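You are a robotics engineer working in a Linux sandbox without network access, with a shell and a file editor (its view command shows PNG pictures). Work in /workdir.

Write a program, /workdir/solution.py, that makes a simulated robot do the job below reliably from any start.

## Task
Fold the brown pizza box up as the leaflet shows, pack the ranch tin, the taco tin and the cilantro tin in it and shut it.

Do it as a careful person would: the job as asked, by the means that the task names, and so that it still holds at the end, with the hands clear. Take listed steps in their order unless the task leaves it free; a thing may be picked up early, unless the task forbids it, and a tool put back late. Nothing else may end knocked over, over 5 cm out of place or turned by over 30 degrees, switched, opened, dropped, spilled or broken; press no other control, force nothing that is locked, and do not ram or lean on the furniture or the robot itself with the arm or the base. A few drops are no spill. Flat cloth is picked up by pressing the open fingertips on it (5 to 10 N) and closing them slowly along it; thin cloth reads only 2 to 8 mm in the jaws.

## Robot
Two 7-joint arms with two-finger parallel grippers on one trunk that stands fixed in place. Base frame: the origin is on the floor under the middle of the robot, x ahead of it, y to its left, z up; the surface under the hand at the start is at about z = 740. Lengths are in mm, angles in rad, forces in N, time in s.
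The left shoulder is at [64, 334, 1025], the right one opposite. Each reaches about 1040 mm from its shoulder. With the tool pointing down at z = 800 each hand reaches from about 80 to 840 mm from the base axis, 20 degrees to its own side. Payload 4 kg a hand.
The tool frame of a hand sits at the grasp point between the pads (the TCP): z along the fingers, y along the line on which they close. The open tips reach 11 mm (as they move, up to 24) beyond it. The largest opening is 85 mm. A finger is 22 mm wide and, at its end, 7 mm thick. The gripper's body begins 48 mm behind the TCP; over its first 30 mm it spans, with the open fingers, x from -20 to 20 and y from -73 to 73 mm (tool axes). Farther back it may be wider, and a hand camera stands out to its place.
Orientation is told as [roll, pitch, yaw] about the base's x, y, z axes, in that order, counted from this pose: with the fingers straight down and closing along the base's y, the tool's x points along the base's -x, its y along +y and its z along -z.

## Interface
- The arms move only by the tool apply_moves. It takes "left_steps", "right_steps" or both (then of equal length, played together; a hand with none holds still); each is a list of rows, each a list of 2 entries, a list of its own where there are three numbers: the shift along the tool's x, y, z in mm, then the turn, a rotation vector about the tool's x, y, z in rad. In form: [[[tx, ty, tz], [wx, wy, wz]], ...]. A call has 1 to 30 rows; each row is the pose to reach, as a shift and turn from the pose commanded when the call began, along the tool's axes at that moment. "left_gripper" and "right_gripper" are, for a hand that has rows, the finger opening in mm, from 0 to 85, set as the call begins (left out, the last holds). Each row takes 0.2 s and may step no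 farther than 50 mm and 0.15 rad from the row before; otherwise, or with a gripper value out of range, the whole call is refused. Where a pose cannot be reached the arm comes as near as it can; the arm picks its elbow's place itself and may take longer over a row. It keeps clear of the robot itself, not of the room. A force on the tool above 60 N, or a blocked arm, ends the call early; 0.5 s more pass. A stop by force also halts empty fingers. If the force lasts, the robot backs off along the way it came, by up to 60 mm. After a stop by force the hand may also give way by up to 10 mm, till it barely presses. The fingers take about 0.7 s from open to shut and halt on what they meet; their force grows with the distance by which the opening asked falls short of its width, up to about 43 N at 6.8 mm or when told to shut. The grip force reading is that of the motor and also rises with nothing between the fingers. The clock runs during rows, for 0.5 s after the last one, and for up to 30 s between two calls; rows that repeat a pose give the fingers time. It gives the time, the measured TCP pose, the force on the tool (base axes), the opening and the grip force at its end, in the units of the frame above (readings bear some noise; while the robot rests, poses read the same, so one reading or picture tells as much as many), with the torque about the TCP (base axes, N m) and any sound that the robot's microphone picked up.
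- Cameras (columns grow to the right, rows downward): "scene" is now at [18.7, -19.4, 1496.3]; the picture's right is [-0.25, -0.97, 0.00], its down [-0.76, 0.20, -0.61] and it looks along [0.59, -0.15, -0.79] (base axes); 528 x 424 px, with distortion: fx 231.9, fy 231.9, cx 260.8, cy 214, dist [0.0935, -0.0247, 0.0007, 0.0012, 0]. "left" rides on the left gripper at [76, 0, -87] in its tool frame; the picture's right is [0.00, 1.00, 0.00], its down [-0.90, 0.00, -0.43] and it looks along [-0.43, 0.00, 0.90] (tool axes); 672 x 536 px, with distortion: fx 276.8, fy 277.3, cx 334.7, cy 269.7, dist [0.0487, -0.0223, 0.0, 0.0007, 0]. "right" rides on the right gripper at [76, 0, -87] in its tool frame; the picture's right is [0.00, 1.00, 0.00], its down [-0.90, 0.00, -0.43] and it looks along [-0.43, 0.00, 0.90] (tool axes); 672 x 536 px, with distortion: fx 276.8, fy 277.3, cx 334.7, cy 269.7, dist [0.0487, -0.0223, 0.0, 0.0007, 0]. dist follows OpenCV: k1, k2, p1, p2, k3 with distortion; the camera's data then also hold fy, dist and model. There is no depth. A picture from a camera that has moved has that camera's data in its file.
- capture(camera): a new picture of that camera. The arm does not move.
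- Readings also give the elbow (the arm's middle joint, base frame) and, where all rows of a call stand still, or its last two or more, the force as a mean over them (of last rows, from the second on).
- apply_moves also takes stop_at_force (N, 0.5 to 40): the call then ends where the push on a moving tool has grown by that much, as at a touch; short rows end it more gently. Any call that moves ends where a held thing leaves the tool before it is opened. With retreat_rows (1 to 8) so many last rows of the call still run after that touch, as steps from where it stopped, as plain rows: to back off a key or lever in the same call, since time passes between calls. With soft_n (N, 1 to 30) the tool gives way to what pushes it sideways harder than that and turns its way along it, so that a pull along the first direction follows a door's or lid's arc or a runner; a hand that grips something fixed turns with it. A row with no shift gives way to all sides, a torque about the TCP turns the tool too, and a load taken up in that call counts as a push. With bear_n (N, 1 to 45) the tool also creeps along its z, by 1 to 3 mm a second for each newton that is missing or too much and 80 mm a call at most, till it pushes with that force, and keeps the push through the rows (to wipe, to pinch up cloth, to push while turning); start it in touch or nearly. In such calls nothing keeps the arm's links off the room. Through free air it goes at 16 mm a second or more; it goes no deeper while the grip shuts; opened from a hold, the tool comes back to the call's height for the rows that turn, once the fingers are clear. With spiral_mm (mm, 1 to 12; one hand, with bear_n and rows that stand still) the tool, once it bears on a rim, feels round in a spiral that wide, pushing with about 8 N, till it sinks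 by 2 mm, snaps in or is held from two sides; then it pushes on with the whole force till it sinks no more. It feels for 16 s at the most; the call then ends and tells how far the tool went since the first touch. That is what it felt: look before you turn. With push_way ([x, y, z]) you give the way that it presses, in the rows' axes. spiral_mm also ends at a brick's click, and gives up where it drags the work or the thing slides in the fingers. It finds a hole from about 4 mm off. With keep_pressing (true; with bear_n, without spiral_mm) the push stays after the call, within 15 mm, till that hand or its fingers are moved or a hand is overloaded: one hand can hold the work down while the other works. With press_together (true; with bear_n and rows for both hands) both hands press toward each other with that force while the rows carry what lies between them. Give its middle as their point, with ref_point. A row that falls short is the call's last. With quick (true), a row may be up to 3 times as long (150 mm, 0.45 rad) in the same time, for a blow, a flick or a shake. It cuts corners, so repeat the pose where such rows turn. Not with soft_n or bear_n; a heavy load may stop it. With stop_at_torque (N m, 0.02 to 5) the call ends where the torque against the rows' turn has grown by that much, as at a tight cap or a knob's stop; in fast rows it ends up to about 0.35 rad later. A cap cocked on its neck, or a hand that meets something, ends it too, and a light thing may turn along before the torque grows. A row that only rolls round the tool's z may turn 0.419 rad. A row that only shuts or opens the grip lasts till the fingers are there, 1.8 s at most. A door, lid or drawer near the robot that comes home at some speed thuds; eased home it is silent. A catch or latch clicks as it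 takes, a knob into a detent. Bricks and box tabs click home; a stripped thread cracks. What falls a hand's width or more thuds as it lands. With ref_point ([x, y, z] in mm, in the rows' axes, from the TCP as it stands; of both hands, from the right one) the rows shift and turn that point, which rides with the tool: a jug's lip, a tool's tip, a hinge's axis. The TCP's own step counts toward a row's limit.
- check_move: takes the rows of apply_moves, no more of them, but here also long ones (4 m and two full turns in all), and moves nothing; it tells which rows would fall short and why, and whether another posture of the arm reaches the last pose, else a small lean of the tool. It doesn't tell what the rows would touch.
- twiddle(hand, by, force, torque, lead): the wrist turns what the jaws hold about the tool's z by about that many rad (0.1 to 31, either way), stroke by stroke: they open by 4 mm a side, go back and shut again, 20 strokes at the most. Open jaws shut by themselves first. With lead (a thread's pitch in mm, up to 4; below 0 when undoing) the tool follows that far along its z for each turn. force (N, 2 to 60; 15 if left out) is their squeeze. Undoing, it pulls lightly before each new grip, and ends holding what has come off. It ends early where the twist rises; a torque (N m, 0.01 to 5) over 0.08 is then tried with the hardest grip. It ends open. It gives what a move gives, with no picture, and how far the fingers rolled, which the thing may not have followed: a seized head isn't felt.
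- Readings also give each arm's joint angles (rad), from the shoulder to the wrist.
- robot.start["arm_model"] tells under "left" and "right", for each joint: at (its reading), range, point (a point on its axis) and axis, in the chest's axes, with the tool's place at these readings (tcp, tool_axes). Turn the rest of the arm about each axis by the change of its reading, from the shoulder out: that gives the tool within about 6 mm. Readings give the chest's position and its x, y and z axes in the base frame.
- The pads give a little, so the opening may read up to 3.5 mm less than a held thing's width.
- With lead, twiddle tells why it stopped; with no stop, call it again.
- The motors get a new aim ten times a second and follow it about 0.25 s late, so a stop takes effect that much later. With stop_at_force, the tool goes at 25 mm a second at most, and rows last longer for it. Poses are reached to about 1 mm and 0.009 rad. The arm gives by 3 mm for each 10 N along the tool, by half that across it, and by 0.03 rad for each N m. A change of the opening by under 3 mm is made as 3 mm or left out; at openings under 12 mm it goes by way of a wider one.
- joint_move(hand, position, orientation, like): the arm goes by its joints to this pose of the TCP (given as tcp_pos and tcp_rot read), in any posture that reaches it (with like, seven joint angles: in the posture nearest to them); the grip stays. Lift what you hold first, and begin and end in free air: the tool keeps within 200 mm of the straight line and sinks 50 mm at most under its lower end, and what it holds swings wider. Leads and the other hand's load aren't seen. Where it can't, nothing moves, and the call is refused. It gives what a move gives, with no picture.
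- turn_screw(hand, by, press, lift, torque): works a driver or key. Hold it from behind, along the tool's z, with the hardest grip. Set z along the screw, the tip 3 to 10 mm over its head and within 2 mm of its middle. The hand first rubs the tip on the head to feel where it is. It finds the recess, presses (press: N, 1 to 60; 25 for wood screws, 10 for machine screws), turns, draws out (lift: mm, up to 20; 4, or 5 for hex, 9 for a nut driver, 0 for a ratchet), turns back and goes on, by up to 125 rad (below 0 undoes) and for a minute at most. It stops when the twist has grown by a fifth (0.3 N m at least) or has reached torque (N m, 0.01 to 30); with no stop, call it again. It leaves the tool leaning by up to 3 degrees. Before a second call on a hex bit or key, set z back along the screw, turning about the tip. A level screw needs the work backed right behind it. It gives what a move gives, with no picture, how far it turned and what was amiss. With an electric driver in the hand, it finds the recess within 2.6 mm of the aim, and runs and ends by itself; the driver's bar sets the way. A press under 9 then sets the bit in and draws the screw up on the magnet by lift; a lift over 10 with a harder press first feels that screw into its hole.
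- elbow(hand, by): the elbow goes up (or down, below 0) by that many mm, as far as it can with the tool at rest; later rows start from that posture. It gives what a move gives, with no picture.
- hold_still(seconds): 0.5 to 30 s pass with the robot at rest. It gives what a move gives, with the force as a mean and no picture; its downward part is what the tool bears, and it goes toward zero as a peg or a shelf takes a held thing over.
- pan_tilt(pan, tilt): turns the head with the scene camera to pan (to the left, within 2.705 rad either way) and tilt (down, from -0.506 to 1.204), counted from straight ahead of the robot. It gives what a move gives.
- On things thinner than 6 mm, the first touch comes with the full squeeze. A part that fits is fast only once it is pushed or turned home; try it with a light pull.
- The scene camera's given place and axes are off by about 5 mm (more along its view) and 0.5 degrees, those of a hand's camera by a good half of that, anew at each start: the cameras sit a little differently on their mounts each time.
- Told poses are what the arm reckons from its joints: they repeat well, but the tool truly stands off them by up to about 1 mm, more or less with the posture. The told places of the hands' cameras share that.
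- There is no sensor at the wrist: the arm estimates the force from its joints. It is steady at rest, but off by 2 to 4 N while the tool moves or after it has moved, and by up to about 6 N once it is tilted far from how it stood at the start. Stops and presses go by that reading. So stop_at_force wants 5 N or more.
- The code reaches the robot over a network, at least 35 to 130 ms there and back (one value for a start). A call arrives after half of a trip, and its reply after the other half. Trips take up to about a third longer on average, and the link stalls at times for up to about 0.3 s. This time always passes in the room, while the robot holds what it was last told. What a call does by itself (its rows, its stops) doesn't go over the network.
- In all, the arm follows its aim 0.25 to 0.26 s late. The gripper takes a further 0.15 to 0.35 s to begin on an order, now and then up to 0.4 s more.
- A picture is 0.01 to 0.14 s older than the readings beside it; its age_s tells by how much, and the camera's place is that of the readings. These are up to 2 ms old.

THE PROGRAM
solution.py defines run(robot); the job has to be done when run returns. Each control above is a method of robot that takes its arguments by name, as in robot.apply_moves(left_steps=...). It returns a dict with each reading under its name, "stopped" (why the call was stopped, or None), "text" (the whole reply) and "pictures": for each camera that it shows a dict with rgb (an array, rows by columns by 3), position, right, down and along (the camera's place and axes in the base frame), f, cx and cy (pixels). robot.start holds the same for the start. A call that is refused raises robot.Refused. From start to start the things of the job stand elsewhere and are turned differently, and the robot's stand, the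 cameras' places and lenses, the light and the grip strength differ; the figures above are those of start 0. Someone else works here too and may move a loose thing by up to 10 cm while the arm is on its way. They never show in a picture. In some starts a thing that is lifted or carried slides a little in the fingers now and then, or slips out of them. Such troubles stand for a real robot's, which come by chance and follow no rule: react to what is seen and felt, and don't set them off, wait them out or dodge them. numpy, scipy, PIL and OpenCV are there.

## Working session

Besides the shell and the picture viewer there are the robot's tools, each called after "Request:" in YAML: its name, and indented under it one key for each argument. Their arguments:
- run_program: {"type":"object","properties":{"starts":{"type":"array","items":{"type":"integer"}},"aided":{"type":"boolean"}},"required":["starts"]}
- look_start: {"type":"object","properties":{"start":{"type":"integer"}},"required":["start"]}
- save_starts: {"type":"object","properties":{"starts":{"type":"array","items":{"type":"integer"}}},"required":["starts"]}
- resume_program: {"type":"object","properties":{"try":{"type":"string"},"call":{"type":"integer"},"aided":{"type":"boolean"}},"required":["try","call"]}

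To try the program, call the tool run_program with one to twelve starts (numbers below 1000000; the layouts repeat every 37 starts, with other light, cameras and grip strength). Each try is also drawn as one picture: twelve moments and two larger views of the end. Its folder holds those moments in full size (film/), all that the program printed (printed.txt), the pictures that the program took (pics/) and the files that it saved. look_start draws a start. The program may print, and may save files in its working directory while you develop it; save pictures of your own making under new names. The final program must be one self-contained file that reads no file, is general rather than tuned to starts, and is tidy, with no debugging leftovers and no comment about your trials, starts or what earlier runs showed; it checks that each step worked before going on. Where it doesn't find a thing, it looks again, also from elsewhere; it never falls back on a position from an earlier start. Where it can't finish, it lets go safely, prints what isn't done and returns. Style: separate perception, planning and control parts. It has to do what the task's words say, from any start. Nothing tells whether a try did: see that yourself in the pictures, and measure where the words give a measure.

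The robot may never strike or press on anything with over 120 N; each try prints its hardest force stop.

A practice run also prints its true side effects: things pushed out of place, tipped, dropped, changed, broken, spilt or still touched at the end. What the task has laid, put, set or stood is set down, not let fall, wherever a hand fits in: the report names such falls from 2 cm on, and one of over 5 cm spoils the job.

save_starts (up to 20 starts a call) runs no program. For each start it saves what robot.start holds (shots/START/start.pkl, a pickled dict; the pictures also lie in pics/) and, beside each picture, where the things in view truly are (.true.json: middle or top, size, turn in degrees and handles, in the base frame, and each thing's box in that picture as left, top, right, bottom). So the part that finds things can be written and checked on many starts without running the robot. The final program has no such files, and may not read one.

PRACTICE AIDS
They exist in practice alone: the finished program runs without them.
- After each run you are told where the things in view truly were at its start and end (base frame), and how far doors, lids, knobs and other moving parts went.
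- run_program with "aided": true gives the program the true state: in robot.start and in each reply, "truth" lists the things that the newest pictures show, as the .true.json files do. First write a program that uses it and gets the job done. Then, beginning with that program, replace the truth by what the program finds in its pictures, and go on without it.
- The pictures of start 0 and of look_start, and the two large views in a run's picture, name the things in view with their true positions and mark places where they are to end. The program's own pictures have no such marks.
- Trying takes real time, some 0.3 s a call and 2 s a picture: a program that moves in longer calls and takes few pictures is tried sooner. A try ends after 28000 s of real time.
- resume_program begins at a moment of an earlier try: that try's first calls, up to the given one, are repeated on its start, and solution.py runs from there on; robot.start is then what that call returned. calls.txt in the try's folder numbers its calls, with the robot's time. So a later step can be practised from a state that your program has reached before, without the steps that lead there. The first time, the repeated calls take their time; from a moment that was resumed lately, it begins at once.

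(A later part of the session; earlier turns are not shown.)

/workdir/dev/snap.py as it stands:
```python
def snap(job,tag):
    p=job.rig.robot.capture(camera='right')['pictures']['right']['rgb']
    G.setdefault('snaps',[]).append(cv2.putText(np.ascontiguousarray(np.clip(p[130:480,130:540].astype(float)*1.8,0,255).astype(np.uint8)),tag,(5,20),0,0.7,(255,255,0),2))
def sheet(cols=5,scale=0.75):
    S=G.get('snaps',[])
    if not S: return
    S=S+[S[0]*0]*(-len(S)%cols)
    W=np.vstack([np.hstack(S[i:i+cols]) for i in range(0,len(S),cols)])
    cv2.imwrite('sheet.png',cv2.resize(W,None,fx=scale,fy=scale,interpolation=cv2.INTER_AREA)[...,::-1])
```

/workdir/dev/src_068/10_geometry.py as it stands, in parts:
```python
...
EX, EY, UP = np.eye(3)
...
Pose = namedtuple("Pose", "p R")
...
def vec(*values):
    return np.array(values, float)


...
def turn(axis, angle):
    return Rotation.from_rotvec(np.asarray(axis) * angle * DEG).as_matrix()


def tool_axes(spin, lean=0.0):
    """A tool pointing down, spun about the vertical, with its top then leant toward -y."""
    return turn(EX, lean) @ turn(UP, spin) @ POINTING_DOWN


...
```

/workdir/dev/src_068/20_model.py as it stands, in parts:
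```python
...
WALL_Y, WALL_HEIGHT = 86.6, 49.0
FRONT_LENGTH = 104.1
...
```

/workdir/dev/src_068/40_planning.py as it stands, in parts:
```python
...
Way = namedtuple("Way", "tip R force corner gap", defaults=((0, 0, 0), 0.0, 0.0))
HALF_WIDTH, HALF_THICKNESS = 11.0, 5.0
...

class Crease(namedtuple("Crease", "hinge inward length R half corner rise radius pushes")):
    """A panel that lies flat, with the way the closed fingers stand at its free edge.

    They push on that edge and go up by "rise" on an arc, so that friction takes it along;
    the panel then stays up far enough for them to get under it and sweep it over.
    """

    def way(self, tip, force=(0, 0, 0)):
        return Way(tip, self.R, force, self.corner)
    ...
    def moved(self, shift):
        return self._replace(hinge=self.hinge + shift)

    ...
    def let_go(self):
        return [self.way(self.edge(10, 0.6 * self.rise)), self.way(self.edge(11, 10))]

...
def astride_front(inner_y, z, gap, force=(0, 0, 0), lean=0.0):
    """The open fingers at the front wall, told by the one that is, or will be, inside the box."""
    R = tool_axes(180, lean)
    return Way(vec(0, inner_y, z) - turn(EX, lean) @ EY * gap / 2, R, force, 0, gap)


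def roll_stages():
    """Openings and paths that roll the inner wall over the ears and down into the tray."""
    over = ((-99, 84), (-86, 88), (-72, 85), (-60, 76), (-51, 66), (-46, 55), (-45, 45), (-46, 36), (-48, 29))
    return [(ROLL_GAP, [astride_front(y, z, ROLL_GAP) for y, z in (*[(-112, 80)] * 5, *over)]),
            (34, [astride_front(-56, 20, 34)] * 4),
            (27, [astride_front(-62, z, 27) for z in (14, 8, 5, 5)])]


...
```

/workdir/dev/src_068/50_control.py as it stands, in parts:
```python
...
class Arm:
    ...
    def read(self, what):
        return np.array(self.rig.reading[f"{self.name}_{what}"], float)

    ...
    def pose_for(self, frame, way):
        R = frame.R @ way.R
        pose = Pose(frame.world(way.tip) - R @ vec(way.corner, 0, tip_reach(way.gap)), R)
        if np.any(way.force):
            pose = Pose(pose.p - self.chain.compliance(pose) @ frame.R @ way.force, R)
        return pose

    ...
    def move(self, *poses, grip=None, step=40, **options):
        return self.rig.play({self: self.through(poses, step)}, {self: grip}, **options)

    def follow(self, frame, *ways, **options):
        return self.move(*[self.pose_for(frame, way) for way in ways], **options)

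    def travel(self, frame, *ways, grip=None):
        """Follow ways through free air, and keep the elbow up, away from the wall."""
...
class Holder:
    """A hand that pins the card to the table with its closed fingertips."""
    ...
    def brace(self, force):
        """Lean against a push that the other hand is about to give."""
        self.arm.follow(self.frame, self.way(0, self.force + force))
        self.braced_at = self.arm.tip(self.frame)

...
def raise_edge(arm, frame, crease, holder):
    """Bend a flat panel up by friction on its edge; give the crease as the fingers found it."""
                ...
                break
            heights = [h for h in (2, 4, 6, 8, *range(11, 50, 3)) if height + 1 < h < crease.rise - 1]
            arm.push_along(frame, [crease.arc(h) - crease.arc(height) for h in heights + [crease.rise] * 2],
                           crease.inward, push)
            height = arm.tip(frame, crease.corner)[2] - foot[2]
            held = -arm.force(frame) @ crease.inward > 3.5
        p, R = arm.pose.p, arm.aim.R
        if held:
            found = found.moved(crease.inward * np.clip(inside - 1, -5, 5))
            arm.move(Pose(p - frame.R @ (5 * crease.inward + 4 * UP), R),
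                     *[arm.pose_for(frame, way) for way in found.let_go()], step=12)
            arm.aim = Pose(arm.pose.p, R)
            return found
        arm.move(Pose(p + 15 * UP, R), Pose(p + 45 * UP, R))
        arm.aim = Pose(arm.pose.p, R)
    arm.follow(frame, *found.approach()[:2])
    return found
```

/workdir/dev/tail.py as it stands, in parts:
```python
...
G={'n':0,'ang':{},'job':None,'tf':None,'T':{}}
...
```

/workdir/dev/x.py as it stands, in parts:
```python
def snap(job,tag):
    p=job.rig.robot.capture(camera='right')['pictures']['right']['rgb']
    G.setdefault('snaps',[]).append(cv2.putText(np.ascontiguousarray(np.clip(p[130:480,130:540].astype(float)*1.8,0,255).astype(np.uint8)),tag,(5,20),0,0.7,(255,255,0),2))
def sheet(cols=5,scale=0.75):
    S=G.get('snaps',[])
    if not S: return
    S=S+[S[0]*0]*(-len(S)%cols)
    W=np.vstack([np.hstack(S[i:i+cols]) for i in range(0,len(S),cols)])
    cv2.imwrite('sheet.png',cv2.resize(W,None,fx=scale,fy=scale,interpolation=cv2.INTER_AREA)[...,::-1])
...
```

View /tmp/sheet.png

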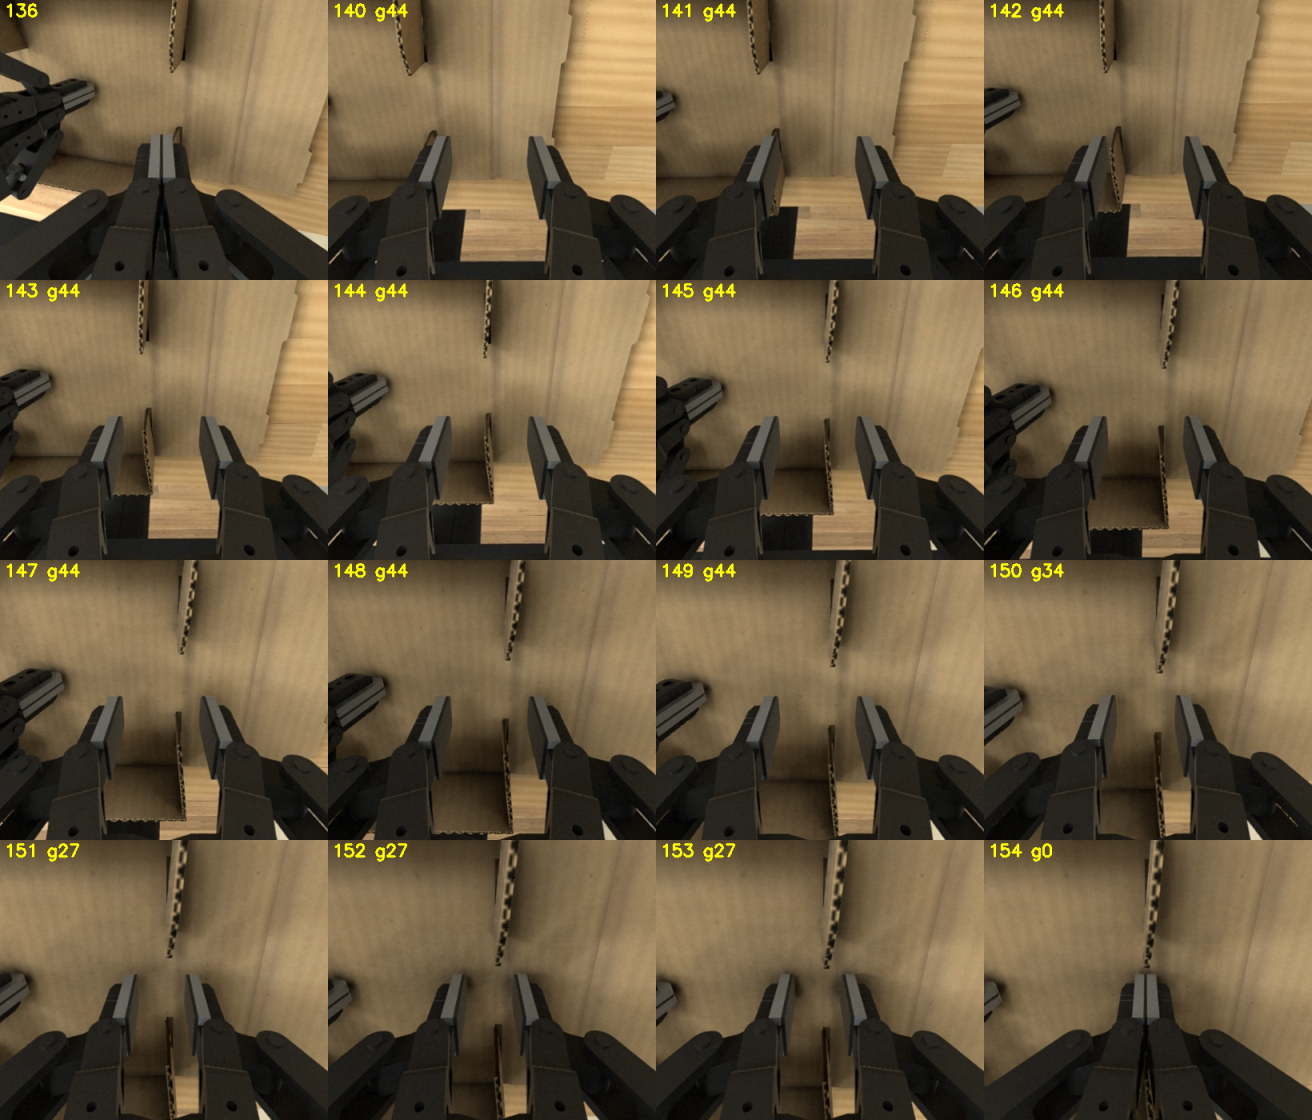

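```bash
cd /workdir; python3 - <<'E'
s=open('src/50_control.py').read()
old='''            found = found.moved(crease.inward * np.clip(inside - 1, -5, 5))
            arm.move(Pose(p - frame.R @ (5 * crease.inward + 4 * UP), R),
                     *[arm.pose_for(frame, way) for way in found.let_go()], step=12)
'''
new='''            found = found.moved(crease.inward * np.clip(inside - 1, -5, 5))
            arm.move(*[Pose(p + frame.R @ (crease.inward * on - UP * down), R) for on, down in crease.onward],
                     *[arm.pose_for(frame, way) for way in found.let_go()], step=12)
'''
assert old in s
open('src/50_control.py','w').write(s.replace(old,new))
s=open('src/40_planning.py').read()
s=s.replace('''class Crease(namedtuple("Crease", "hinge inward length R half corner rise radius pushes")):''','''class Crease(namedtuple("Crease", "hinge inward length R half corner rise radius pushes onward", defaults=(((-5, 4),),))):''')
open('src/40_planning.py','w').write(s)
E
cat dev/snap.py > dev/x.py; cat >> dev/x.py <<'E'
FRONT_CREASE = Crease(vec(0, -WALL_Y, 0), EY, FRONT_LENGTH, tool_axes(90,2), HALF_WIDTH, 0, 47, 66, (13,), ((6,0),(12,1),(17,2),(17,2),(17,2),(5,4),(-5,6)))
def behind_front(y,z,lean):
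    return Way((0,y,z),tool_axes(90,lean),corner=-HALF_WIDTH)
def main(job):
    arm=job.right; frame=job.frame
    arm.travel(frame, Way((0, -200, 130), FRONT_CREASE.R), grip=0)
    holder = Holder(job.left, frame, 25, 45)
    holder.brace(8 * EY)
    raise_edge(arm, frame, FRONT_CREASE, holder)
    try:
        arm.follow(frame, behind_front(-195,9,18))
        for y,z,l in ((-180,9,20),(-176,12,22),(-171,20,24),(-165,30,25),(-157,41,25),(-147,52,25),(-135,62,22),(-121,71,18),(-105,77,12),(-88,80,6),(-76,80,0)):
            arm.follow(frame, behind_front(y,z,l))
        snap(job,f"{G['n']}")
        for y,z,l in ((-100,76,0),(-125,70,0),(-160,60,0)):
            arm.follow(frame, behind_front(y,z,l))
        snap(job,f"{G['n']}")
    finally: sheet(4,0.8)
E
X=dev/x.py ./build dev 6 6 runs/068_start0/state_6_115.json
```

```text
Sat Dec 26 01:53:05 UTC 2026
```

Request:
resume_program:
  try: "068_start0"
  call: 115
  aided: true

```text
start 0: the program ran to its end; ended at 249 s after 26 calls; force stops 0; side effects: kit box is still touched; picture: runs/072_start0/film.png
truly, at the start (base frame, mm): brown pizza box middle [545.0, -119.0, 741.0], turned 28.0 degrees; ranch tin middle [579.0, -451.0, 758.0], turned -95.0 degrees; brown pizza box inside top [545.0, -117.0, 743.0], turned 28.0 degrees; taco tin middle [669.0, -435.0, 758.0], turned -88.0 degrees; cilantro tin middle [759.0, -450.0, 758.0], turned -81.0 degrees; brown pizza box left lid wing middle [347.0, 24.0, 741.0], turned to 0.0 degrees (shut 90.0, open 0.0); brown pizza box left back ear middle [391.0, -77.0, 741.0], turned to 0.0 degrees (shut 90.0, open 0.0); brown pizza box lid middle [442.0, 72.0, 741.0], turned to -0.0 degrees (shut 90.0, open 0.0); brown pizza box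 back wall middle [492.0, -21.0, 741.0], turned to -0.0 degrees (shut 90.0, open 0.0); brown pizza box lid flap middle [393.0, 161.0, 741.0], turned to 0.0 degrees (shut 90.0, open 0.0); brown pizza box left front ear middle [497.0, -273.0, 741.0], turned to -0.0 degrees (shut 90.0, open 0.0); brown pizza box left side middle [443.0, -174.0, 741.0], turned to 0.0 degrees (shut 90.0, open 0.0); brown pizza box right lid wing middle [533.0, 125.0, 741.0], turned to 0.0 degrees (shut 90.0, open 0.0); brown pizza box right back ear middle [594.0, 34.0, 741.0], turned to 0.0 degrees (shut 90.0, open 0.0); seasoning board middle [669.0, -443.0, 744.0], turned -90.0 degrees; brown pizza box inner wall middle [625.0, -265.0, 741.0], turned to -0.0 degrees (shut 90.0, open 0.0)
truly, at the end (base frame, mm): brown pizza box middle [499.0, -30.0, 741.0], turned 0.0 degrees; ranch tin middle [579.0, -451.0, 758.0], turned -95.0 degrees; brown pizza box inside top [499.0, -28.0, 743.0], turned 0.0 degrees; taco tin middle [669.0, -435.0, 758.0], turned -88.0 degrees; cilantro tin middle [759.0, -450.0, 758.0], turned -81.0 degrees; brown pizza box inner wall middle [500.0, -194.0, 753.0], turned to 5.8 degrees (shut 90.0, open 0.0); brown pizza box left back ear middle [434.0, 50.0, 766.0], turned to 96.6 degrees (shut 90.0, open 0.0); brown pizza box right back ear middle [562.0, 50.0, 765.0], turned to 96.6 degrees (shut 90.0, open 0.0); brown pizza box wall top middle [499.0, -169.0, 743.0], turned to 17.7 degrees (shut 90.0, open 0.0); brown pizza box left side middle [407.0, -30.0, 766.0], turned to 89.2 degrees (shut 90.0, open 0.0); brown pizza box right side middle [590.0, -30.0, 766.0], turned to 91.9 degrees (shut 90.0, open 0.0); brown pizza box back wall middle [499.0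, 81.0, 741.0], turned to 0.2 degrees (shut 90.0, open 0.0); brown pizza box front wall middle [499.0, -141.0, 741.0], turned to -0.0 degrees (shut 90.0, open 0.0); brown pizza box left front ear middle [437.0, -111.0, 766.0], turned to 94.8 degrees (shut 90.0, open 0.0); brown pizza box right front ear middle [561.0, -111.0, 765.0], turned to 94.9 degrees (shut 90.0, open 0.0); brown pizza box lid middle [498.0, 187.0, 742.0], turned to -0.2 degrees (shut 90.0, open 0.0)
truly, parts that move: brown pizza box left lid wing turns from 90 (shut) to 0 (open) degrees: 0 at the start, 0 to 0.3 on the way, 0.3 at the end; brown pizza box left back ear turns from 90 (shut) to 0 (open) degrees: 0 at the start, 0 to 96.6 on the way, 96.6 at the end; brown pizza box lid turns from 90 (shut) to 0 (open) degrees: -0 at the start, -0.2 to -0 on the way, -0.2 at the end; brown pizza box back wall turns from 90 (shut) to 0 (open) degrees: -0 at the start, -0 to 0.2 on the way, 0.2 at the end; brown pizza box lid flap turns from 90 (shut) to 0 (open) degrees: 0 at the start, 0 to 0 on the way, 0 at the end; brown pizza box left front ear turns from 90 (shut) to 0 (open) degrees: -0 at the start, -0 to 94.8 on the way, 94.8 at the end; brown pizza box left side turns from 90 (shut) to 0 (open) degrees: 0 at the start, 0 to 89.2 on the way, 89.2 at the end; brown pizza box right lid wing turns from 90 (shut) to 0 (open) degrees: 0 at the start, 0 to 0.4 on the way, 0.4 at the end
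```

```bash
cd /workdir; ./L | grep -v capture | cut -c1-170 | sed 's/main<_run_code//'; cp $(ls -d runs/* | tail -1)/sheet.png /tmp/sheet.png
```

```text
/workdir/runs/072_start0
116 217.4 travel<main R[0.4 -200.5 131. ] F[-1 1 1] g0 Nfe=95 Ffe=95 Nbe=97 Fbe=97 box(499.5,-30.2,0.0)
117 218.3 travel<main elbow R[0.4 -199.8 130.6] F[-1 1 1] g0 q[0.5 0.5 0.4 1.8 -0.3 0.9 -1.5]
118 221.2 __init__<main L[0. 13.8 5. ] F[4 -7 37] g0 Ns=89 Fs=92
119 222.0 brace<__init__ L[0. 13.8 5. ] F[2 -3 35] g0
120 222.8 brace<main L[0.1 13.7 4.9] F[3 3 34] g0
121 225.0 raise_edge<main R[-0.9 -200.8 -0. ] F[1 -6 2] g0
122 227.0 push_along<raise_edge R[-1. -200.8 -0.1] F[2 -13 2] g0
123 231.2 push_along<raise_edge R[-0.5 -180.2 47.8] F[-1 -7 4] g0 fw=6 top=31 in=15
124 234.4 raise_edge<main R[-0.5 -213.5 10.3] F[-1 0 2] g0 fw=-0 top=9 in=-2
125 235.8  R[0.8 -205.7 6.1] F[-1 -1 0] g0
126 236.6  R[0.6 -199. 5.2] F[-2 -13 3] g0
127 237.4  R[0.8 -197.5 8.8] F[-5 -19 3] g0 top=11 in=1
128 238.2  R[1.1 -193.7 18.6] F[-5 -22 5] g0 top=18 in=6
129 239.0  R[1.3 -186.5 29.4] F[-5 -19 11] g0 top=27 in=12
130 239.8  R[1.1 -172.9 41.6] F[-3 -11 8] g0 top=37 in=23
131 240.6  R[-0.3 -156.9 47.3] F[2 -3 2] g0 top=18 in=6
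132 241.6  R[0.4 -144.7 58.5] F[0 -2 0] g0
133 243.1  R[0.2 -132. 67.2] F[2 0 1] g0
134 244.0  R[0.6 -115.3 74.7] F[0 -2 0] g0
135 245.0  R[0.3 -99.5 78.5] F[0 -1 0] g0
136 245.9  R[-0.5 -87.1 79.1] F[-1 -1 0] g0
137 246.9  R[0.2 -110.8 75.4] F[0 0 0] g0
138 247.7  R[0.3 -136.6 69.3] F[0 1 0] g0
139 248.6  R[-0.3 -171.5 59.6] F[0 -1 0] g0
END Ns=89 Fs=92 Nfe=95 Ffe=95 Nbe=97 Fbe=97 fw=-0 top=18 in=6 bw=0 lid=-0 Nw=0 Fw=0
```

```bash
cd /workdir; cp dev/src_068/*.py src/; cat dev/snap.py > dev/x.py; cat >> dev/x.py <<'E'
FRONT_CREASE = Crease(vec(0, -WALL_Y, 0), EY, FRONT_LENGTH, tool_axes(90,2), HALF_WIDTH, 0, 47, 66, (13,))
def behind_front(tip,lean):
    return Way(tip,tool_axes(90,lean),corner=-HALF_WIDTH)
def front_path():
    ways=[]
    for a,lean,under,push in ((8,3,7,-8),(8,3,7,0),(10,4,7,2),(15,9,7,3),(22,17,8,3),(32,23,12,3),(42,25,18,2),(53,25,25,1),(64,25,32,0)):
        edge=vec(0,-137,2)+turn(EX,-a)@vec(0,-54,0)
        ways.append(behind_front(edge+turn(EX,lean)@vec(0,push,-under),lean))
    for a,lean in ((27,25),(37,25),(48,22),(60,18),(72,14),(84,10),(95,5),(104,0),(104,0)):
        ways.append(behind_front(vec(0,-WALL_Y,1.5)+turn(EX,-a)@vec(0,-64,0),lean))
    for a in (90,72,55):
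        ways.append(behind_front(vec(0,-WALL_Y,1.5)+turn(EX,-a)@vec(0,-70,0),0))
    ways.append(behind_front(vec(0,-155,62),0))
    return ways
def main(job):
    arm=job.right; frame=job.frame
    arm.travel(frame, Way((0, -200, 130), FRONT_CREASE.R), grip=0)
    holder = Holder(job.left, frame, 25, 45)
    holder.brace(8 * EY)
    raise_edge(arm, frame, FRONT_CREASE, holder)
    try:
        for w in front_path(): arm.follow(frame, w)
        snap(job,f"{G['n']}")
        holder.brace(3 * EY)
        arm.follow(frame, astride_front(-160,66,44),grip=44)
        for y,z in ((-145,68),(-128,75)):
            arm.follow(frame, astride_front(y,z,44)); snap(job,f"{G['n']}")
        for gap, ways in roll_stages():
            last=None
            for w in ways:
                if last is not None and np.allclose(w.tip,last): continue
                last=w.tip
                arm.follow(frame, *[w]*(5 if abs(arm.gap-gap)>4 else 1), grip=gap, step=15)
                snap(job,f"{G['n']} g{arm.gap:.0f}")
        arm.follow(frame, *[astride_front(-69, 6, 20)] * 7, grip=0); snap(job,f"{G['n']} g{arm.gap:.0f}")
    finally: sheet(5,0.7)
E
X=dev/x.py ./build dev 6 6 runs/068_start0/state_6_115.json
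```

```text
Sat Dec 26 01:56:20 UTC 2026
```

Request:
resume_program:
  try: "068_start0"
  call: 115
  aided: true

```text
start 0: the program ran to its end; ended at 276 s after 69 calls; force stops 0; side effects: kit box is still touched; kit box front is still touched; kit box inner is still touched; picture: runs/073_start0/film.png
truly, at the start (base frame, mm): brown pizza box middle [545.0, -119.0, 741.0], turned 28.0 degrees; ranch tin middle [579.0, -451.0, 758.0], turned -95.0 degrees; brown pizza box inside top [545.0, -117.0, 743.0], turned 28.0 degrees; taco tin middle [669.0, -435.0, 758.0], turned -88.0 degrees; cilantro tin middle [759.0, -450.0, 758.0], turned -81.0 degrees; brown pizza box left lid wing middle [347.0, 24.0, 741.0], turned to 0.0 degrees (shut 90.0, open 0.0); brown pizza box left back ear middle [391.0, -77.0, 741.0], turned to 0.0 degrees (shut 90.0, open 0.0); brown pizza box lid middle [442.0, 72.0, 741.0], turned to -0.0 degrees (shut 90.0, open 0.0); brown pizza box back wall middle [492.0, -21.0, 741.0], turned to -0.0 degrees (shut 90.0, open 0.0); brown pizza box lid flap middle [393.0, 161.0, 741.0], turned to 0.0 degrees (shut 90.0, open 0.0); brown pizza box left front ear middle [497.0, -273.0, 741.0], turned to -0.0 degrees (shut 90.0, open 0.0); brown pizza box left side middle [443.0, -174.0, 741.0], turned to 0.0 degrees (shut 90.0, open 0.0); brown pizza box right lid wing middle [533.0, 125.0, 741.0], turned to 0.0 degrees (shut 90.0, open 0.0); brown pizza box right back ear middle [594.0, 34.0, 741.0], turned to 0.0 degrees (shut 90.0, open 0.0); seasoning board middle [669.0, -443.0, 744.0], turned -90.0 degrees; brown pizza box inner wall middle [625.0, -265.0, 741.0], turned to -0.0 degrees (shut 90.0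, open 0.0)
truly, at the end (base frame, mm): brown pizza box middle [498.0, -31.0, 741.0], turned 0.0 degrees; ranch tin middle [579.0, -451.0, 758.0], turned -95.0 degrees; brown pizza box inside top [498.0, -29.0, 743.0], turned 0.0 degrees; taco tin middle [669.0, -435.0, 758.0], turned -88.0 degrees; cilantro tin middle [759.0, -450.0, 758.0], turned -81.0 degrees; brown pizza box inner wall middle [498.0, -111.0, 769.0], turned to 109.4 degrees (shut 90.0, open 0.0); brown pizza box front wall middle [498.0, -117.0, 766.0], turned to 90.2 degrees (shut 90.0, open 0.0); brown pizza box wall top middle [498.0, -114.0, 792.0], turned to 70.8 degrees (shut 90.0, open 0.0); brown pizza box right front ear middle [560.0, -114.0, 765.0], turned to 89.7 degrees (shut 90.0, open 0.0); brown pizza box left front ear middle [436.0, -114.0, 766.0], turned to 89.7 degrees (shut 90.0, open 0.0); brown pizza box left back ear middle [434.0, 49.0, 766.0], turned to 96.6 degrees (shut 90.0, open 0.0); brown pizza box right back ear middle [562.0, 49.0, 765.0], turned to 96.6 degrees (shut 90.0, open 0.0); brown pizza box left side middle [407.0, -31.0, 766.0], turned to 89.3 degrees (shut 90.0, open 0.0); brown pizza box right side middle [589.0, -31.0, 766.0], turned to 91.5 degrees (shut 90.0, open 0.0); brown pizza box back wall middle [499.0, 81.0, 741.0], turned to 0.2 degrees (shut 90.0, open 0.0); brown pizza box lid middle [499.0, 187.0, 742.0], turned to -0.2 degrees (shut 90.0, open 0.0)
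truly, parts that move: brown pizza box left lid wing turns from 90 (shut) to 0 (open) degrees: 0 at the start, 0 to 0.3 on the way, 0.3 at the end; brown pizza box left back ear turns from 90 (shut) to 0 (open) degrees: 0 at the start, 0 to 96.6 on the way, 96.6 at the end; brown pizza box lid turns from 90 (shut) to 0 (open) degrees: -0 at the start, -0.3 to -0 on the way, -0.2 at the end; brown pizza box back wall turns from 90 (shut) to 0 (open) degrees: -0 at the start, -0 to 0.3 on the way, 0.2 at the end; brown pizza box lid flap turns from 90 (shut) to 0 (open) degrees: 0 at the start, 0 to 0 on the way, 0 at the end; brown pizza box left front ear turns from 90 (shut) to 0 (open) degrees: -0 at the start, -0 to 109.4 on the way, 89.7 at the end; brown pizza box left side turns from 90 (shut) to 0 (open) degrees: 0 at the start, 0 to 90.6 on the way, 89.3 at the end; brown pizza box right lid wing turns from 90 (shut) to 0 (open) degrees: 0 at the start, 0 to 0.4 on the way, 0.4 at the end
```

```bash
cd /workdir; ./L | grep -v capture | cut -c1-170 | sed 's/main<_run_code//'; cp $(ls -d runs/* | tail -1)/sheet.png /tmp/sheet.png
```

```text
/workdir/runs/073_start0
116 217.4 travel<main R[0.4 -200.5 131. ] F[-1 1 1] g0 Nfe=95 Ffe=95 Nbe=97 Fbe=97 box(499.5,-30.2,0.0)
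117 218.4 travel<main elbow R[0.4 -199.8 130.6] F[-1 1 1] g0 q[0.5 0.5 0.4 1.8 -0.3 0.9 -1.5]
118 221.2 __init__<main L[-0. 12.7 5.2] F[3 -8 39] g0 Ns=89 Fs=92
119 222.0 brace<__init__ L[0.1 12.8 5.1] F[2 -5 35] g0
120 222.8 brace<main L[0.1 12.8 5. ] F[3 3 34] g0
121 225.0 raise_edge<main R[-0.5 -201. 0.3] F[2 -5 1] g0
122 227.0 push_along<raise_edge R[-0.6 -200.9 0.2] F[2 -13 2] g0
123 231.2 push_along<raise_edge R[-0.6 -179.8 47.9] F[0 -7 2] g0 fw=6 top=32 in=15
124 233.0 raise_edge<main R[-0. -213.4 10. ] F[1 1 0] g0 fw=0 top=9 in=-2
125 233.8  R[-0.3 -208.7 1.8] F[0 -1 -3] g0
126 234.7  R[0.5 -201.7 2.3] F[2 0 -1] g0
127 235.4  R[0.5 -199.8 4.3] F[-2 -3 -1] g0
128 236.2  R[0.7 -198.3 8.9] F[0 -6 0] g0 top=13 in=2
129 237.2  R[1.2 -195. 13.3] F[1 -7 2] g0 top=18 in=5
130 238.0  R[1.2 -185.4 17.4] F[1 -6 1] g0 fw=7 top=20
131 238.8  R[0.8 -178.9 18.5] F[-1 -5 0] g0 fw=10 top=22 in=7
132 239.7  R[0.5 -169. 18.7] F[0 -5 -1] g0 fw=13 top=26 in=9
133 240.5  R[0.5 -159. 17.4] F[1 -8 4] g0 top=32 in=13
134 241.3  R[0.6 -154.3 25.7] F[2 -1 -2] g0 fw=22 top=29 in=10
135 242.1  R[0.1 -148.3 35.1] F[1 -1 -2] g0 fw=31 top=25 in=8
136 242.9  R[0. -140.6 45.6] F[1 -6 -1] g0 fw=43 top=20 in=4
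137 243.8  R[0.8 -130.7 53.7] F[-2 -3 -1] g0 fw=56 top=18
138 244.6  R[0.6 -118. 60.6] F[0 -5 1] g0 fw=68
139 245.4  R[0.7 -105.3 63.7] F[1 -4 1] g0 fw=80
140 246.2  R[0.6 -93. 65.3] F[-2 -2 1] g0 fw=91
141 247.0  R[0.8 -87.1 65.1] F[-2 -9 2] g0 Nfe=109 Ffe=109 top=32 in=8
142 247.8  R[0.8 -87. 65. ] F[-2 -9 2] g0
143 248.6  R[0.2 -97.8 71.8] F[0 -1 0] g0 Nfe=96 Ffe=96 fw=86 top=17 in=3
144 249.4  R[0.4 -119.1 68.3] F[-1 2 0] g0 fw=69
145 250.2  R[0. -137.5 58.9] F[0 -1 2] g0 fw=59 top=16
146 251.1  R[0.5 -165.9 62.5] F[0 0 0] g0 fw=47 top=14
147 252.1 brace<main L[-0.3 12.6 5.1] F[3 -1 34] g0
148 255.5  R[0.1 -182.2 66. ] F[1 1 1] g44
149 256.3  R[0.3 -167.4 68.1] F[0 -2 0] g44 fw=56
150 257.2  R[0.2 -150.3 75.3] F[0 -2 -2] g44 fw=66
151 258.4  R[0.7 -134.1 80.2] F[0 -2 0] g44 fw=76 top=16
152 259.3  R[0.6 -120.9 84.5] F[1 -1 0] g44 fw=83
153 260.2  R[0.4 -108.3 88.2] F[0 -1 0] g44 fw=88 top=18
154 261.2  R[0.3 -94.6 85.3] F[2 -4 1] g44 fw=91 top=26 in=7
155 262.1  R[0.2 -82.1 77.2] F[0 -5 3] g44 top=38 in=12
156 263.1  R[0.3 -72.5 68.2] F[-3 -3 4] g44 top=50
157 264.0  R[0.7 -67.1 57.3] F[1 0 5] g45 top=67
158 264.9  R[0.9 -67.2 48.9] F[-2 -4 8] g45 top=80
159 265.9  R[1.2 -68.3 41.3] F[-1 -5 10] g45 Nfe=94 top=92
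160 266.8  R[1.8 -69.2 35.6] F[-4 -6 12] g45 Ffe=95 top=98 in=14
161 268.6  R[1.6 -71.2 22.5] F[-1 0 4] g34 Nfe=92 Ffe=93 in=38
162 270.8  R[1.5 -74.7 16.3] F[2 -2 5] g28 in=52
163 272.4  R[1.6 -74.7 10.7] F[1 1 1] g28 in=56 STOP stopped in row 1 (right hand): the held thing left the tool; the commanded pose is now the measured one
164 273.2  L[-0.9 13.3 5. ] F[2 1 32] g0 R[1.7 -74.8 10.6] F[0 1 5] g28
165 274.1  R[2.1 -74.8 8.4] F[1 -2 5] g28 Nfe=91 in=57
166 276.3  R[1.8 -84. 9.1] F[1 -6 8] g9 Ffe=90 top=71 in=109
END Ns=89 Fs=92 Nfe=90 Ffe=90 Nbe=97 Fbe=97 fw=90 top=71 in=109 bw=0 lid=-0 Nw=0 Fw=0
```

View /tmp/sheet.png

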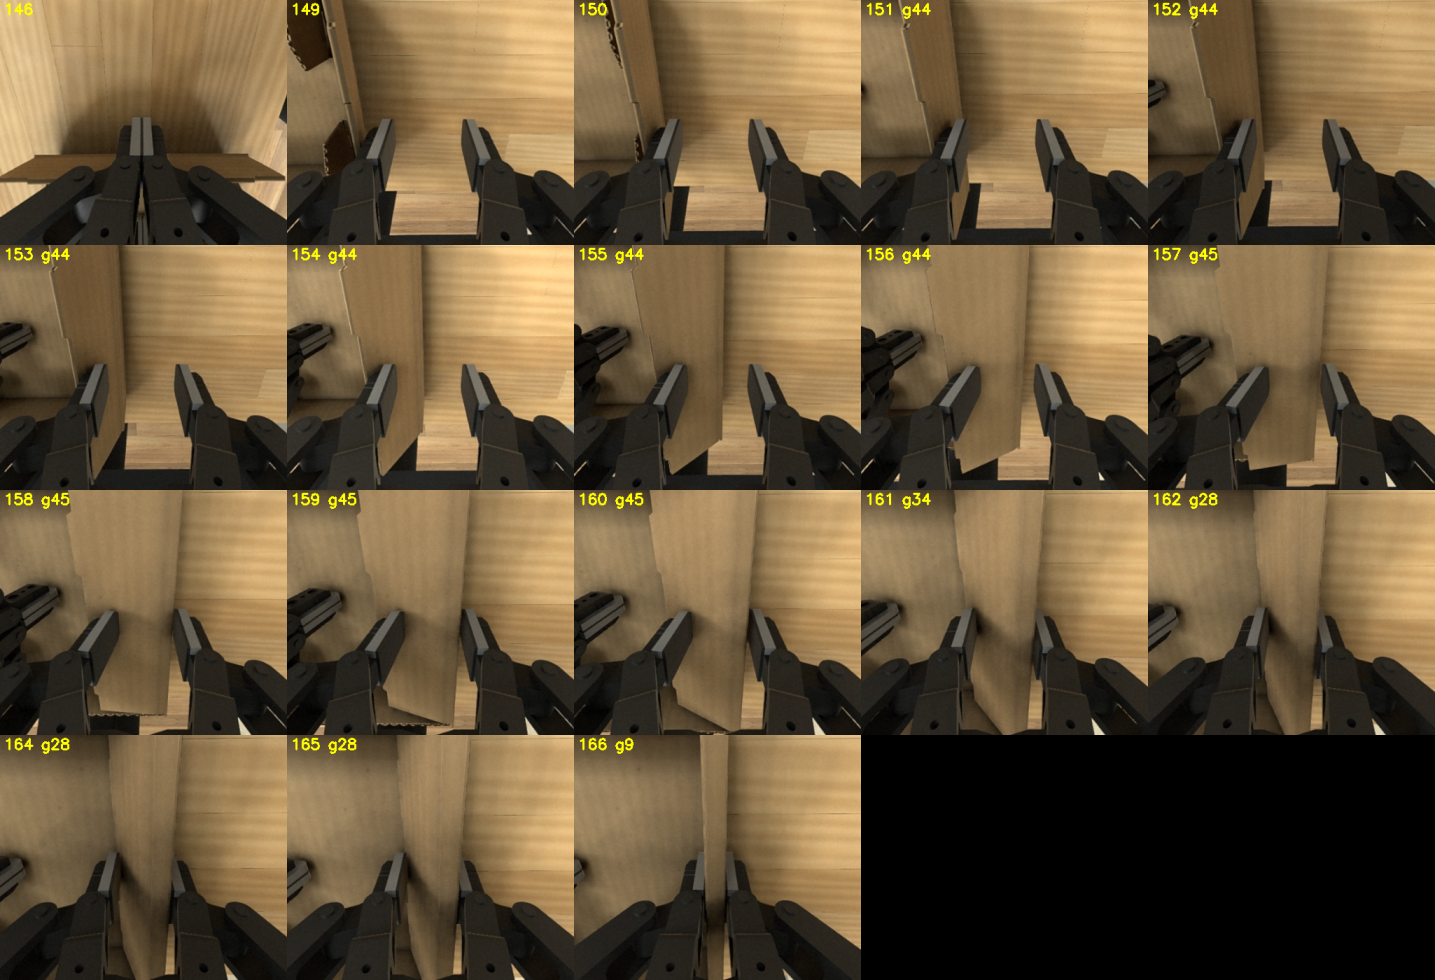

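```bash
cd /workdir
cat src/32_folds.py; sed -n 1,200p src/30_perception.py
```

```text
FLUTE_PITCH = 7.6


def flute_contrast(picture, frame, angles, name):
    """How strongly the flutes show along a panel's long cut edge, were it where these angles put it."""
    R, t = panel_placements(angles)[name]
    corners = np.array([(x, y, CARD / 2) for x, y in PANELS[name].outline])
    a, b = corners[np.abs(corners[:, 0]) == np.abs(corners[:, 0]).max()]
    along = np.arange(1, np.linalg.norm(b - a) - 1, FLUTE_PITCH / 8)
    bright = picture.sample(frame.world((a + unit(b - a) * along[:, None]) @ R.T + t)[None])[0, :, BRIGHT]
    window = np.convolve(np.ones(8), np.ones(24)) / 96
    return np.median(np.abs(np.convolve(bright * np.exp(2j * np.pi * along / FLUTE_PITCH), window, "valid")))


def measure_by_flutes(picture, frame, angles, name):
    """The angle of a side, an ear or a wing; 0 if its cut edge shows at none."""
    candidates = np.arange(-60 if name.endswith(" ear") else 10, 126, 1.0)
    contrast = [flute_contrast(picture, frame, {**angles, name: angle}, name) for angle in candidates]
    contrast = gaussian_filter1d(contrast, 0.7)
    return float(candidates[contrast.argmax()]) if contrast.max() > max(0.04, 4 * np.median(contrast)) else 0.0


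def measure_by_outline(picture, frame, angles, name, candidates):
    """The angle at which the free edges beyond a fold show; 0 unless clearly better than lying flat."""
    def strength(angle):
        marks = Marks({**angles, name: angle}, lambda panel: hangs_from(panel, name), hinges=False)
        match = Match(picture, marks, frame, reach=4)
        return match.strength(slack=2.5)[0].sum() / max(match.seen.sum(), 8)

    best = max(candidates, key=strength)
    return float(best) if strength(best) > max(strength(0), strength(4)) + 0.25 else 0.0


def measure_fold(picture, frame, angles, name):
    if name == "flap":
        return measure_by_outline(picture, frame, angles, name, range(40, 81, 2))
    if name == "back wall":
        return measure_by_outline(picture, frame, angles, name, range(20, 56))
    return measure_by_flutes(picture, frame, angles, name)


# ======================================================================================
# Perception
# ======================================================================================

CREASE, OUTLINE, EDGE = range(3)
BRIGHT, TINT, CLEAR = range(3)
GREY_TINT = 0.17
MOUNT_SPREAD = vec(3, 3, 3, 0.006, 0.006, 0.006)


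class Picture:
    """A picture as log brightness and brown tint, with the camera that took it.

    A mount is a correction of the told camera: a shift, and a turn in rad, in its own axes.
    """

    def __init__(self, data, mount=None, on_hand=True):
        self.data = data
        self.mount = np.zeros(6) if mount is None else mount
        rgb = np.asarray(data["rgb"], np.float32) + 4
        grey = rgb[490:530, 290:380].mean((0, 1)) if on_hand else np.ones(3, np.float32)
        self.colour = np.log(rgb * (grey.mean() / grey))
        tint = self.colour[..., 0] - self.colour[..., 2]
        foreign = (cv2.GaussianBlur(tint, (0, 0), 2) < GREY_TINT).astype(np.uint8)
        foreign = cv2.dilate(cv2.erode(foreign, np.ones((5, 5))), np.ones((9, 9)))
        self.layers = np.dstack([self.colour.mean(2), tint, 1 - foreign]).astype(np.float32)

    def camera(self, mount=None):
        """The camera's place, and its axes as rows."""
        mount = self.mount if mount is None else mount
        told = np.array([self.data[k] for k in ("right", "down", "along")], float)
        axes = Rotation.from_rotvec(mount[3:]).as_matrix().T @ told
        return np.array(self.data["position"], float) + mount[:3] @ told, axes

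    def project(self, points):
        place, axes = self.camera()
        x, y, z = np.moveaxis((points - place) @ axes.T, -1, 0)
        x, y = x / np.maximum(z, 1), y / np.maximum(z, 1)
        k1, k2, p1, p2, k3 = self.data.get("dist", np.zeros(5))
        r2 = np.minimum(x * x + y * y, 3.0)
        gain = 1 + r2 * (k1 + r2 * (k2 + r2 * k3))
        u = x * gain + 2 * p1 * x * y + p2 * (r2 + 2 * x * x)
        v = y * gain + 2 * p2 * x * y + p1 * (r2 + 2 * y * y)
        u = np.where((z > 1) & (r2 < 3), u * self.data["f"] + self.data["cx"], -100)
        v = np.where((z > 1) & (r2 < 3), v * self.data.get("fy", self.data["f"]) + self.data["cy"], -100)
        return u.astype(np.float32), v.astype(np.float32)

    def sample(self, points, image=None):
        """The image's values where these points show; outside the picture they are zero."""
        u, v = self.project(points.reshape(len(points), -1, 3))
        values = cv2.remap(self.layers if image is None else image, u, v, cv2.INTER_LINEAR)
        return values.reshape(*points.shape[:-1], -1)

    def top_view(self, xs, ys, height, image=None):
        """The picture laid on a level plane above the table; rows go with xs, columns with ys."""
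        x, y = np.meshgrid(xs, ys, indexing="ij")
        return self.sample(np.dstack([x, y, np.full(x.shape, TABLE_Z + height)]), image)


class Marks:
    """The lines that show on the box at given fold angles, cut into short pieces."""

    PIECE = 22.0

    def __init__(self, angles, wanted=lambda name: True, hinges=True):
        self.placed = panel_placements(angles)
        rows = []
        for name, kind, a, b, outward in self.lines(angles, hinges):
            if wanted(name):
                R, t = self.placed[name]
                count = max(1, round(np.linalg.norm(b - a) / self.PIECE))
                for i in range(count):
                    rows.append((R @ (a + (b - a) * (i + 0.5) / count) + t, R @ (b - a) / count,
                                 R @ outward, kind, name))
        self.centre, self.span, self.outward, self.kind, self.panel = map(np.array, zip(*rows))

    @staticmethod
    def lines(angles, hinges):
        for name, panel in PANELS.items():
            flat = lies_flat(name, angles)
            corners = np.array([(x, y, CARD if flat else CARD / 2) for x, y in panel.outline])
            for i in panel.cuts:
                a, b = corners[i], corners[i + 1]
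                outward = unit(np.cross(b - a, UP))
                outward *= np.sign(outward @ (a - corners.mean(0)))
                if flat and name in ("front wall", "back wall"):
                    if lies_flat(paired("side", a[0]), angles):
                        yield name, CREASE, a + 1.7 * outward, b + 1.7 * outward, outward
                        continue
                yield name, OUTLINE if flat else EDGE, a, b, outward
            if panel.parent and hinges:
                a, b = corners[0], corners[-1]
                if flat:
                    yield name, CREASE, a, b, panel.out
                elif name == "wall top":
                    yield name, EDGE, a + vec(0, 1.5, -1.5), b + vec(0, 1.5, -1.5), panel.out
                    yield name, EDGE, a + vec(0, -8.2, -1.5), b + vec(0, -8.2, -1.5), panel.out
                elif abs(angles.get(name, 0.0)) > 30 and name != "inner wall":
                    yield name, EDGE, a, b, panel.out
        if lies_flat("front wall", angles):
            for sx in (1, -1):
                yield "bottom", CREASE, vec(sx * 33, -81.7, CARD), vec(sx * 69, -81.7, CARD), EY

    def hidden(self, eye):
        """Which pieces lie behind another panel, seen from this point of the box frame."""
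        hidden = np.zeros(len(self.centre), bool)
        for name, (R, t) in self.placed.items():
            start, ends = R.T @ (eye - t), (self.centre - t) @ R
            share = (CARD / 2 - start[2]) / (ends[:, 2] - start[2] + 1e-9)
            hit = start + share[:, None] * (ends - start)
            corners = np.array(PANELS[name].outline, float)
            edges, to_hit = np.roll(corners, -1, 0) - corners, hit[:, None, :2] - corners
            sides = edges[:, 0] * to_hit[..., 1] - edges[:, 1] * to_hit[..., 0]
            inside = (sides > 0).all(1) | (sides < 0).all(1)
            hidden |= inside & (share > 0) & (share < 1) & (np.abs(ends[:, 2] - CARD / 2) > 5)
        return hidden


class Match:
    """How strongly a picture shows each mark, at each offset across it."""

    STEP = 0.5

    def __init__(self, picture, marks, frame, reach=9.0):
        self.picture, self.marks = picture, marks
        self.offsets = np.arange(-reach, reach + 0.1, self.STEP)
        eye = picture.camera()[0]
        self.centre, span = frame.world(marks.centre), marks.span @ frame.R.T
        sideways = np.cross(unit(span), unit(self.centre - eye))
        self.across = unit(sideways)
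        self.across *= np.where((self.across * (marks.outward @ frame.R.T)).sum(1) < 0, -1, 1)[:, None]
        margin = 10
        wide = np.arange(-reach - margin * self.STEP, reach + margin * self.STEP + 0.1, self.STEP)
        values = picture.sample(self.centre[:, None, None]
                                + span[:, None, None] * np.linspace(-0.45, 0.45, 14)[:, None, None]
                                + self.across[:, None, None] * wide[:, None])
        profile = values.mean(1)

        def slope(layer, width, order):
            steps = width / self.STEP
            smooth = gaussian_filter1d(profile[..., layer], steps, axis=1, mode="nearest")
            for _ in range(order):
                smooth = np.gradient(smooth, axis=1) * steps
            return smooth[:, margin:-margin]

        responses = {
            CREASE: slope(BRIGHT, 1.7, 2) / 0.022,
            OUTLINE: slope(TINT, 1.7, 1) / 0.04,
            EDGE: np.maximum(slope(BRIGHT, 1.5, 2) / 0.08,
                             np.hypot(slope(BRIGHT, 1.2, 1) / 0.09, slope(TINT, 1.7, 1) / 0.08)),
        }
        self.response = np.tanh(np.choose(marks.kind[:, None], [responses[k] for k in range(3)]))
        self.seen = ((values[..., CLEAR].min(1)[:, np.abs(wide) < 7] > 0.5).all(1)
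                     & (np.linalg.norm(sideways, axis=1) > 0.3) & ~marks.hidden(frame.local(eye)))
        self.response[~self.seen] = 0

    def strength(self, shifts=0.0, slack=1.5):
        """Each mark's best response near the given offset, and where that is."""
        near = np.exp(-0.5 * ((self.offsets - np.reshape(shifts, (-1, 1))) / slack) ** 2)
        weighted = self.response * near
        best = weighted.argmax(1)
        around = np.clip(best[:, None] + np.arange(-2, 3), 0, len(self.offsets) - 1)
        mass = np.maximum(np.take_along_axis(self.response, around, 1), 0) ** 4 + 1e-9
        return np.maximum(weighted.max(1), 0), (self.offsets[around] * mass).sum(1) / mass.sum(1)

    def shifts(self, frame, mount):
        """How far across each mark would show in this frame and with this camera mount."""
        place, axes = self.picture.camera(mount)
        place0, axes0 = self.picture.camera()
        shown = (frame.world(self.marks.centre) - place) @ axes.T @ axes0 + place0
        return ((shown - self.centre) * self.across).sum(1)


Fit = namedtuple("Fit", "frame mount quality support")


def fit_box(pictures, angles, frame, wanted=lambda name: True, calibrate=False):
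    """Refine the box's frame on the pictures and, if asked, the mount of their common camera."""
    marks = Marks(angles, wanted)
    spread = np.r_[6, 6, 2, MOUNT_SPREAD if calibrate else []]
    trust = np.tile(np.choose(marks.kind, [1.0, 0.4, 0.5]), len(pictures))
    for first in (True, False):
        matches = [Match(picture, marks, frame, 12 if first else 7) for picture in pictures]

        def shifts(change):
            moved = frame.changed(*change[:3])
            return [m.shifts(moved, m.picture.mount + (change[3:] if calibrate else 0)) for m in matches]

        slopes = np.array([np.concatenate(shifts(c)) for c in np.diag(spread)]).T
        prior = np.r_[0, 0, 0, pictures[0].mount / MOUNT_SPREAD if calibrate else []]
        change = np.zeros(len(spread))
        if first and not calibrate:
            change = best_on_grid(matches, slopes)
        for slack in (5, 4, 3, 3) if first and calibrate else (2.5, 2, 1.5):
            expected = (slopes @ change).reshape(len(matches), -1)
            strength, found = np.hstack([m.strength(e, slack) for m, e in zip(matches, expected)])
            weighted = slopes.T * (strength ** 2 * trust)
            change = np.linalg.solve(weighted @ slopes + np.eye(len(spread)), weighted @ found - prior)
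        change *= spread
        frame = frame.changed(*change[:3])
```

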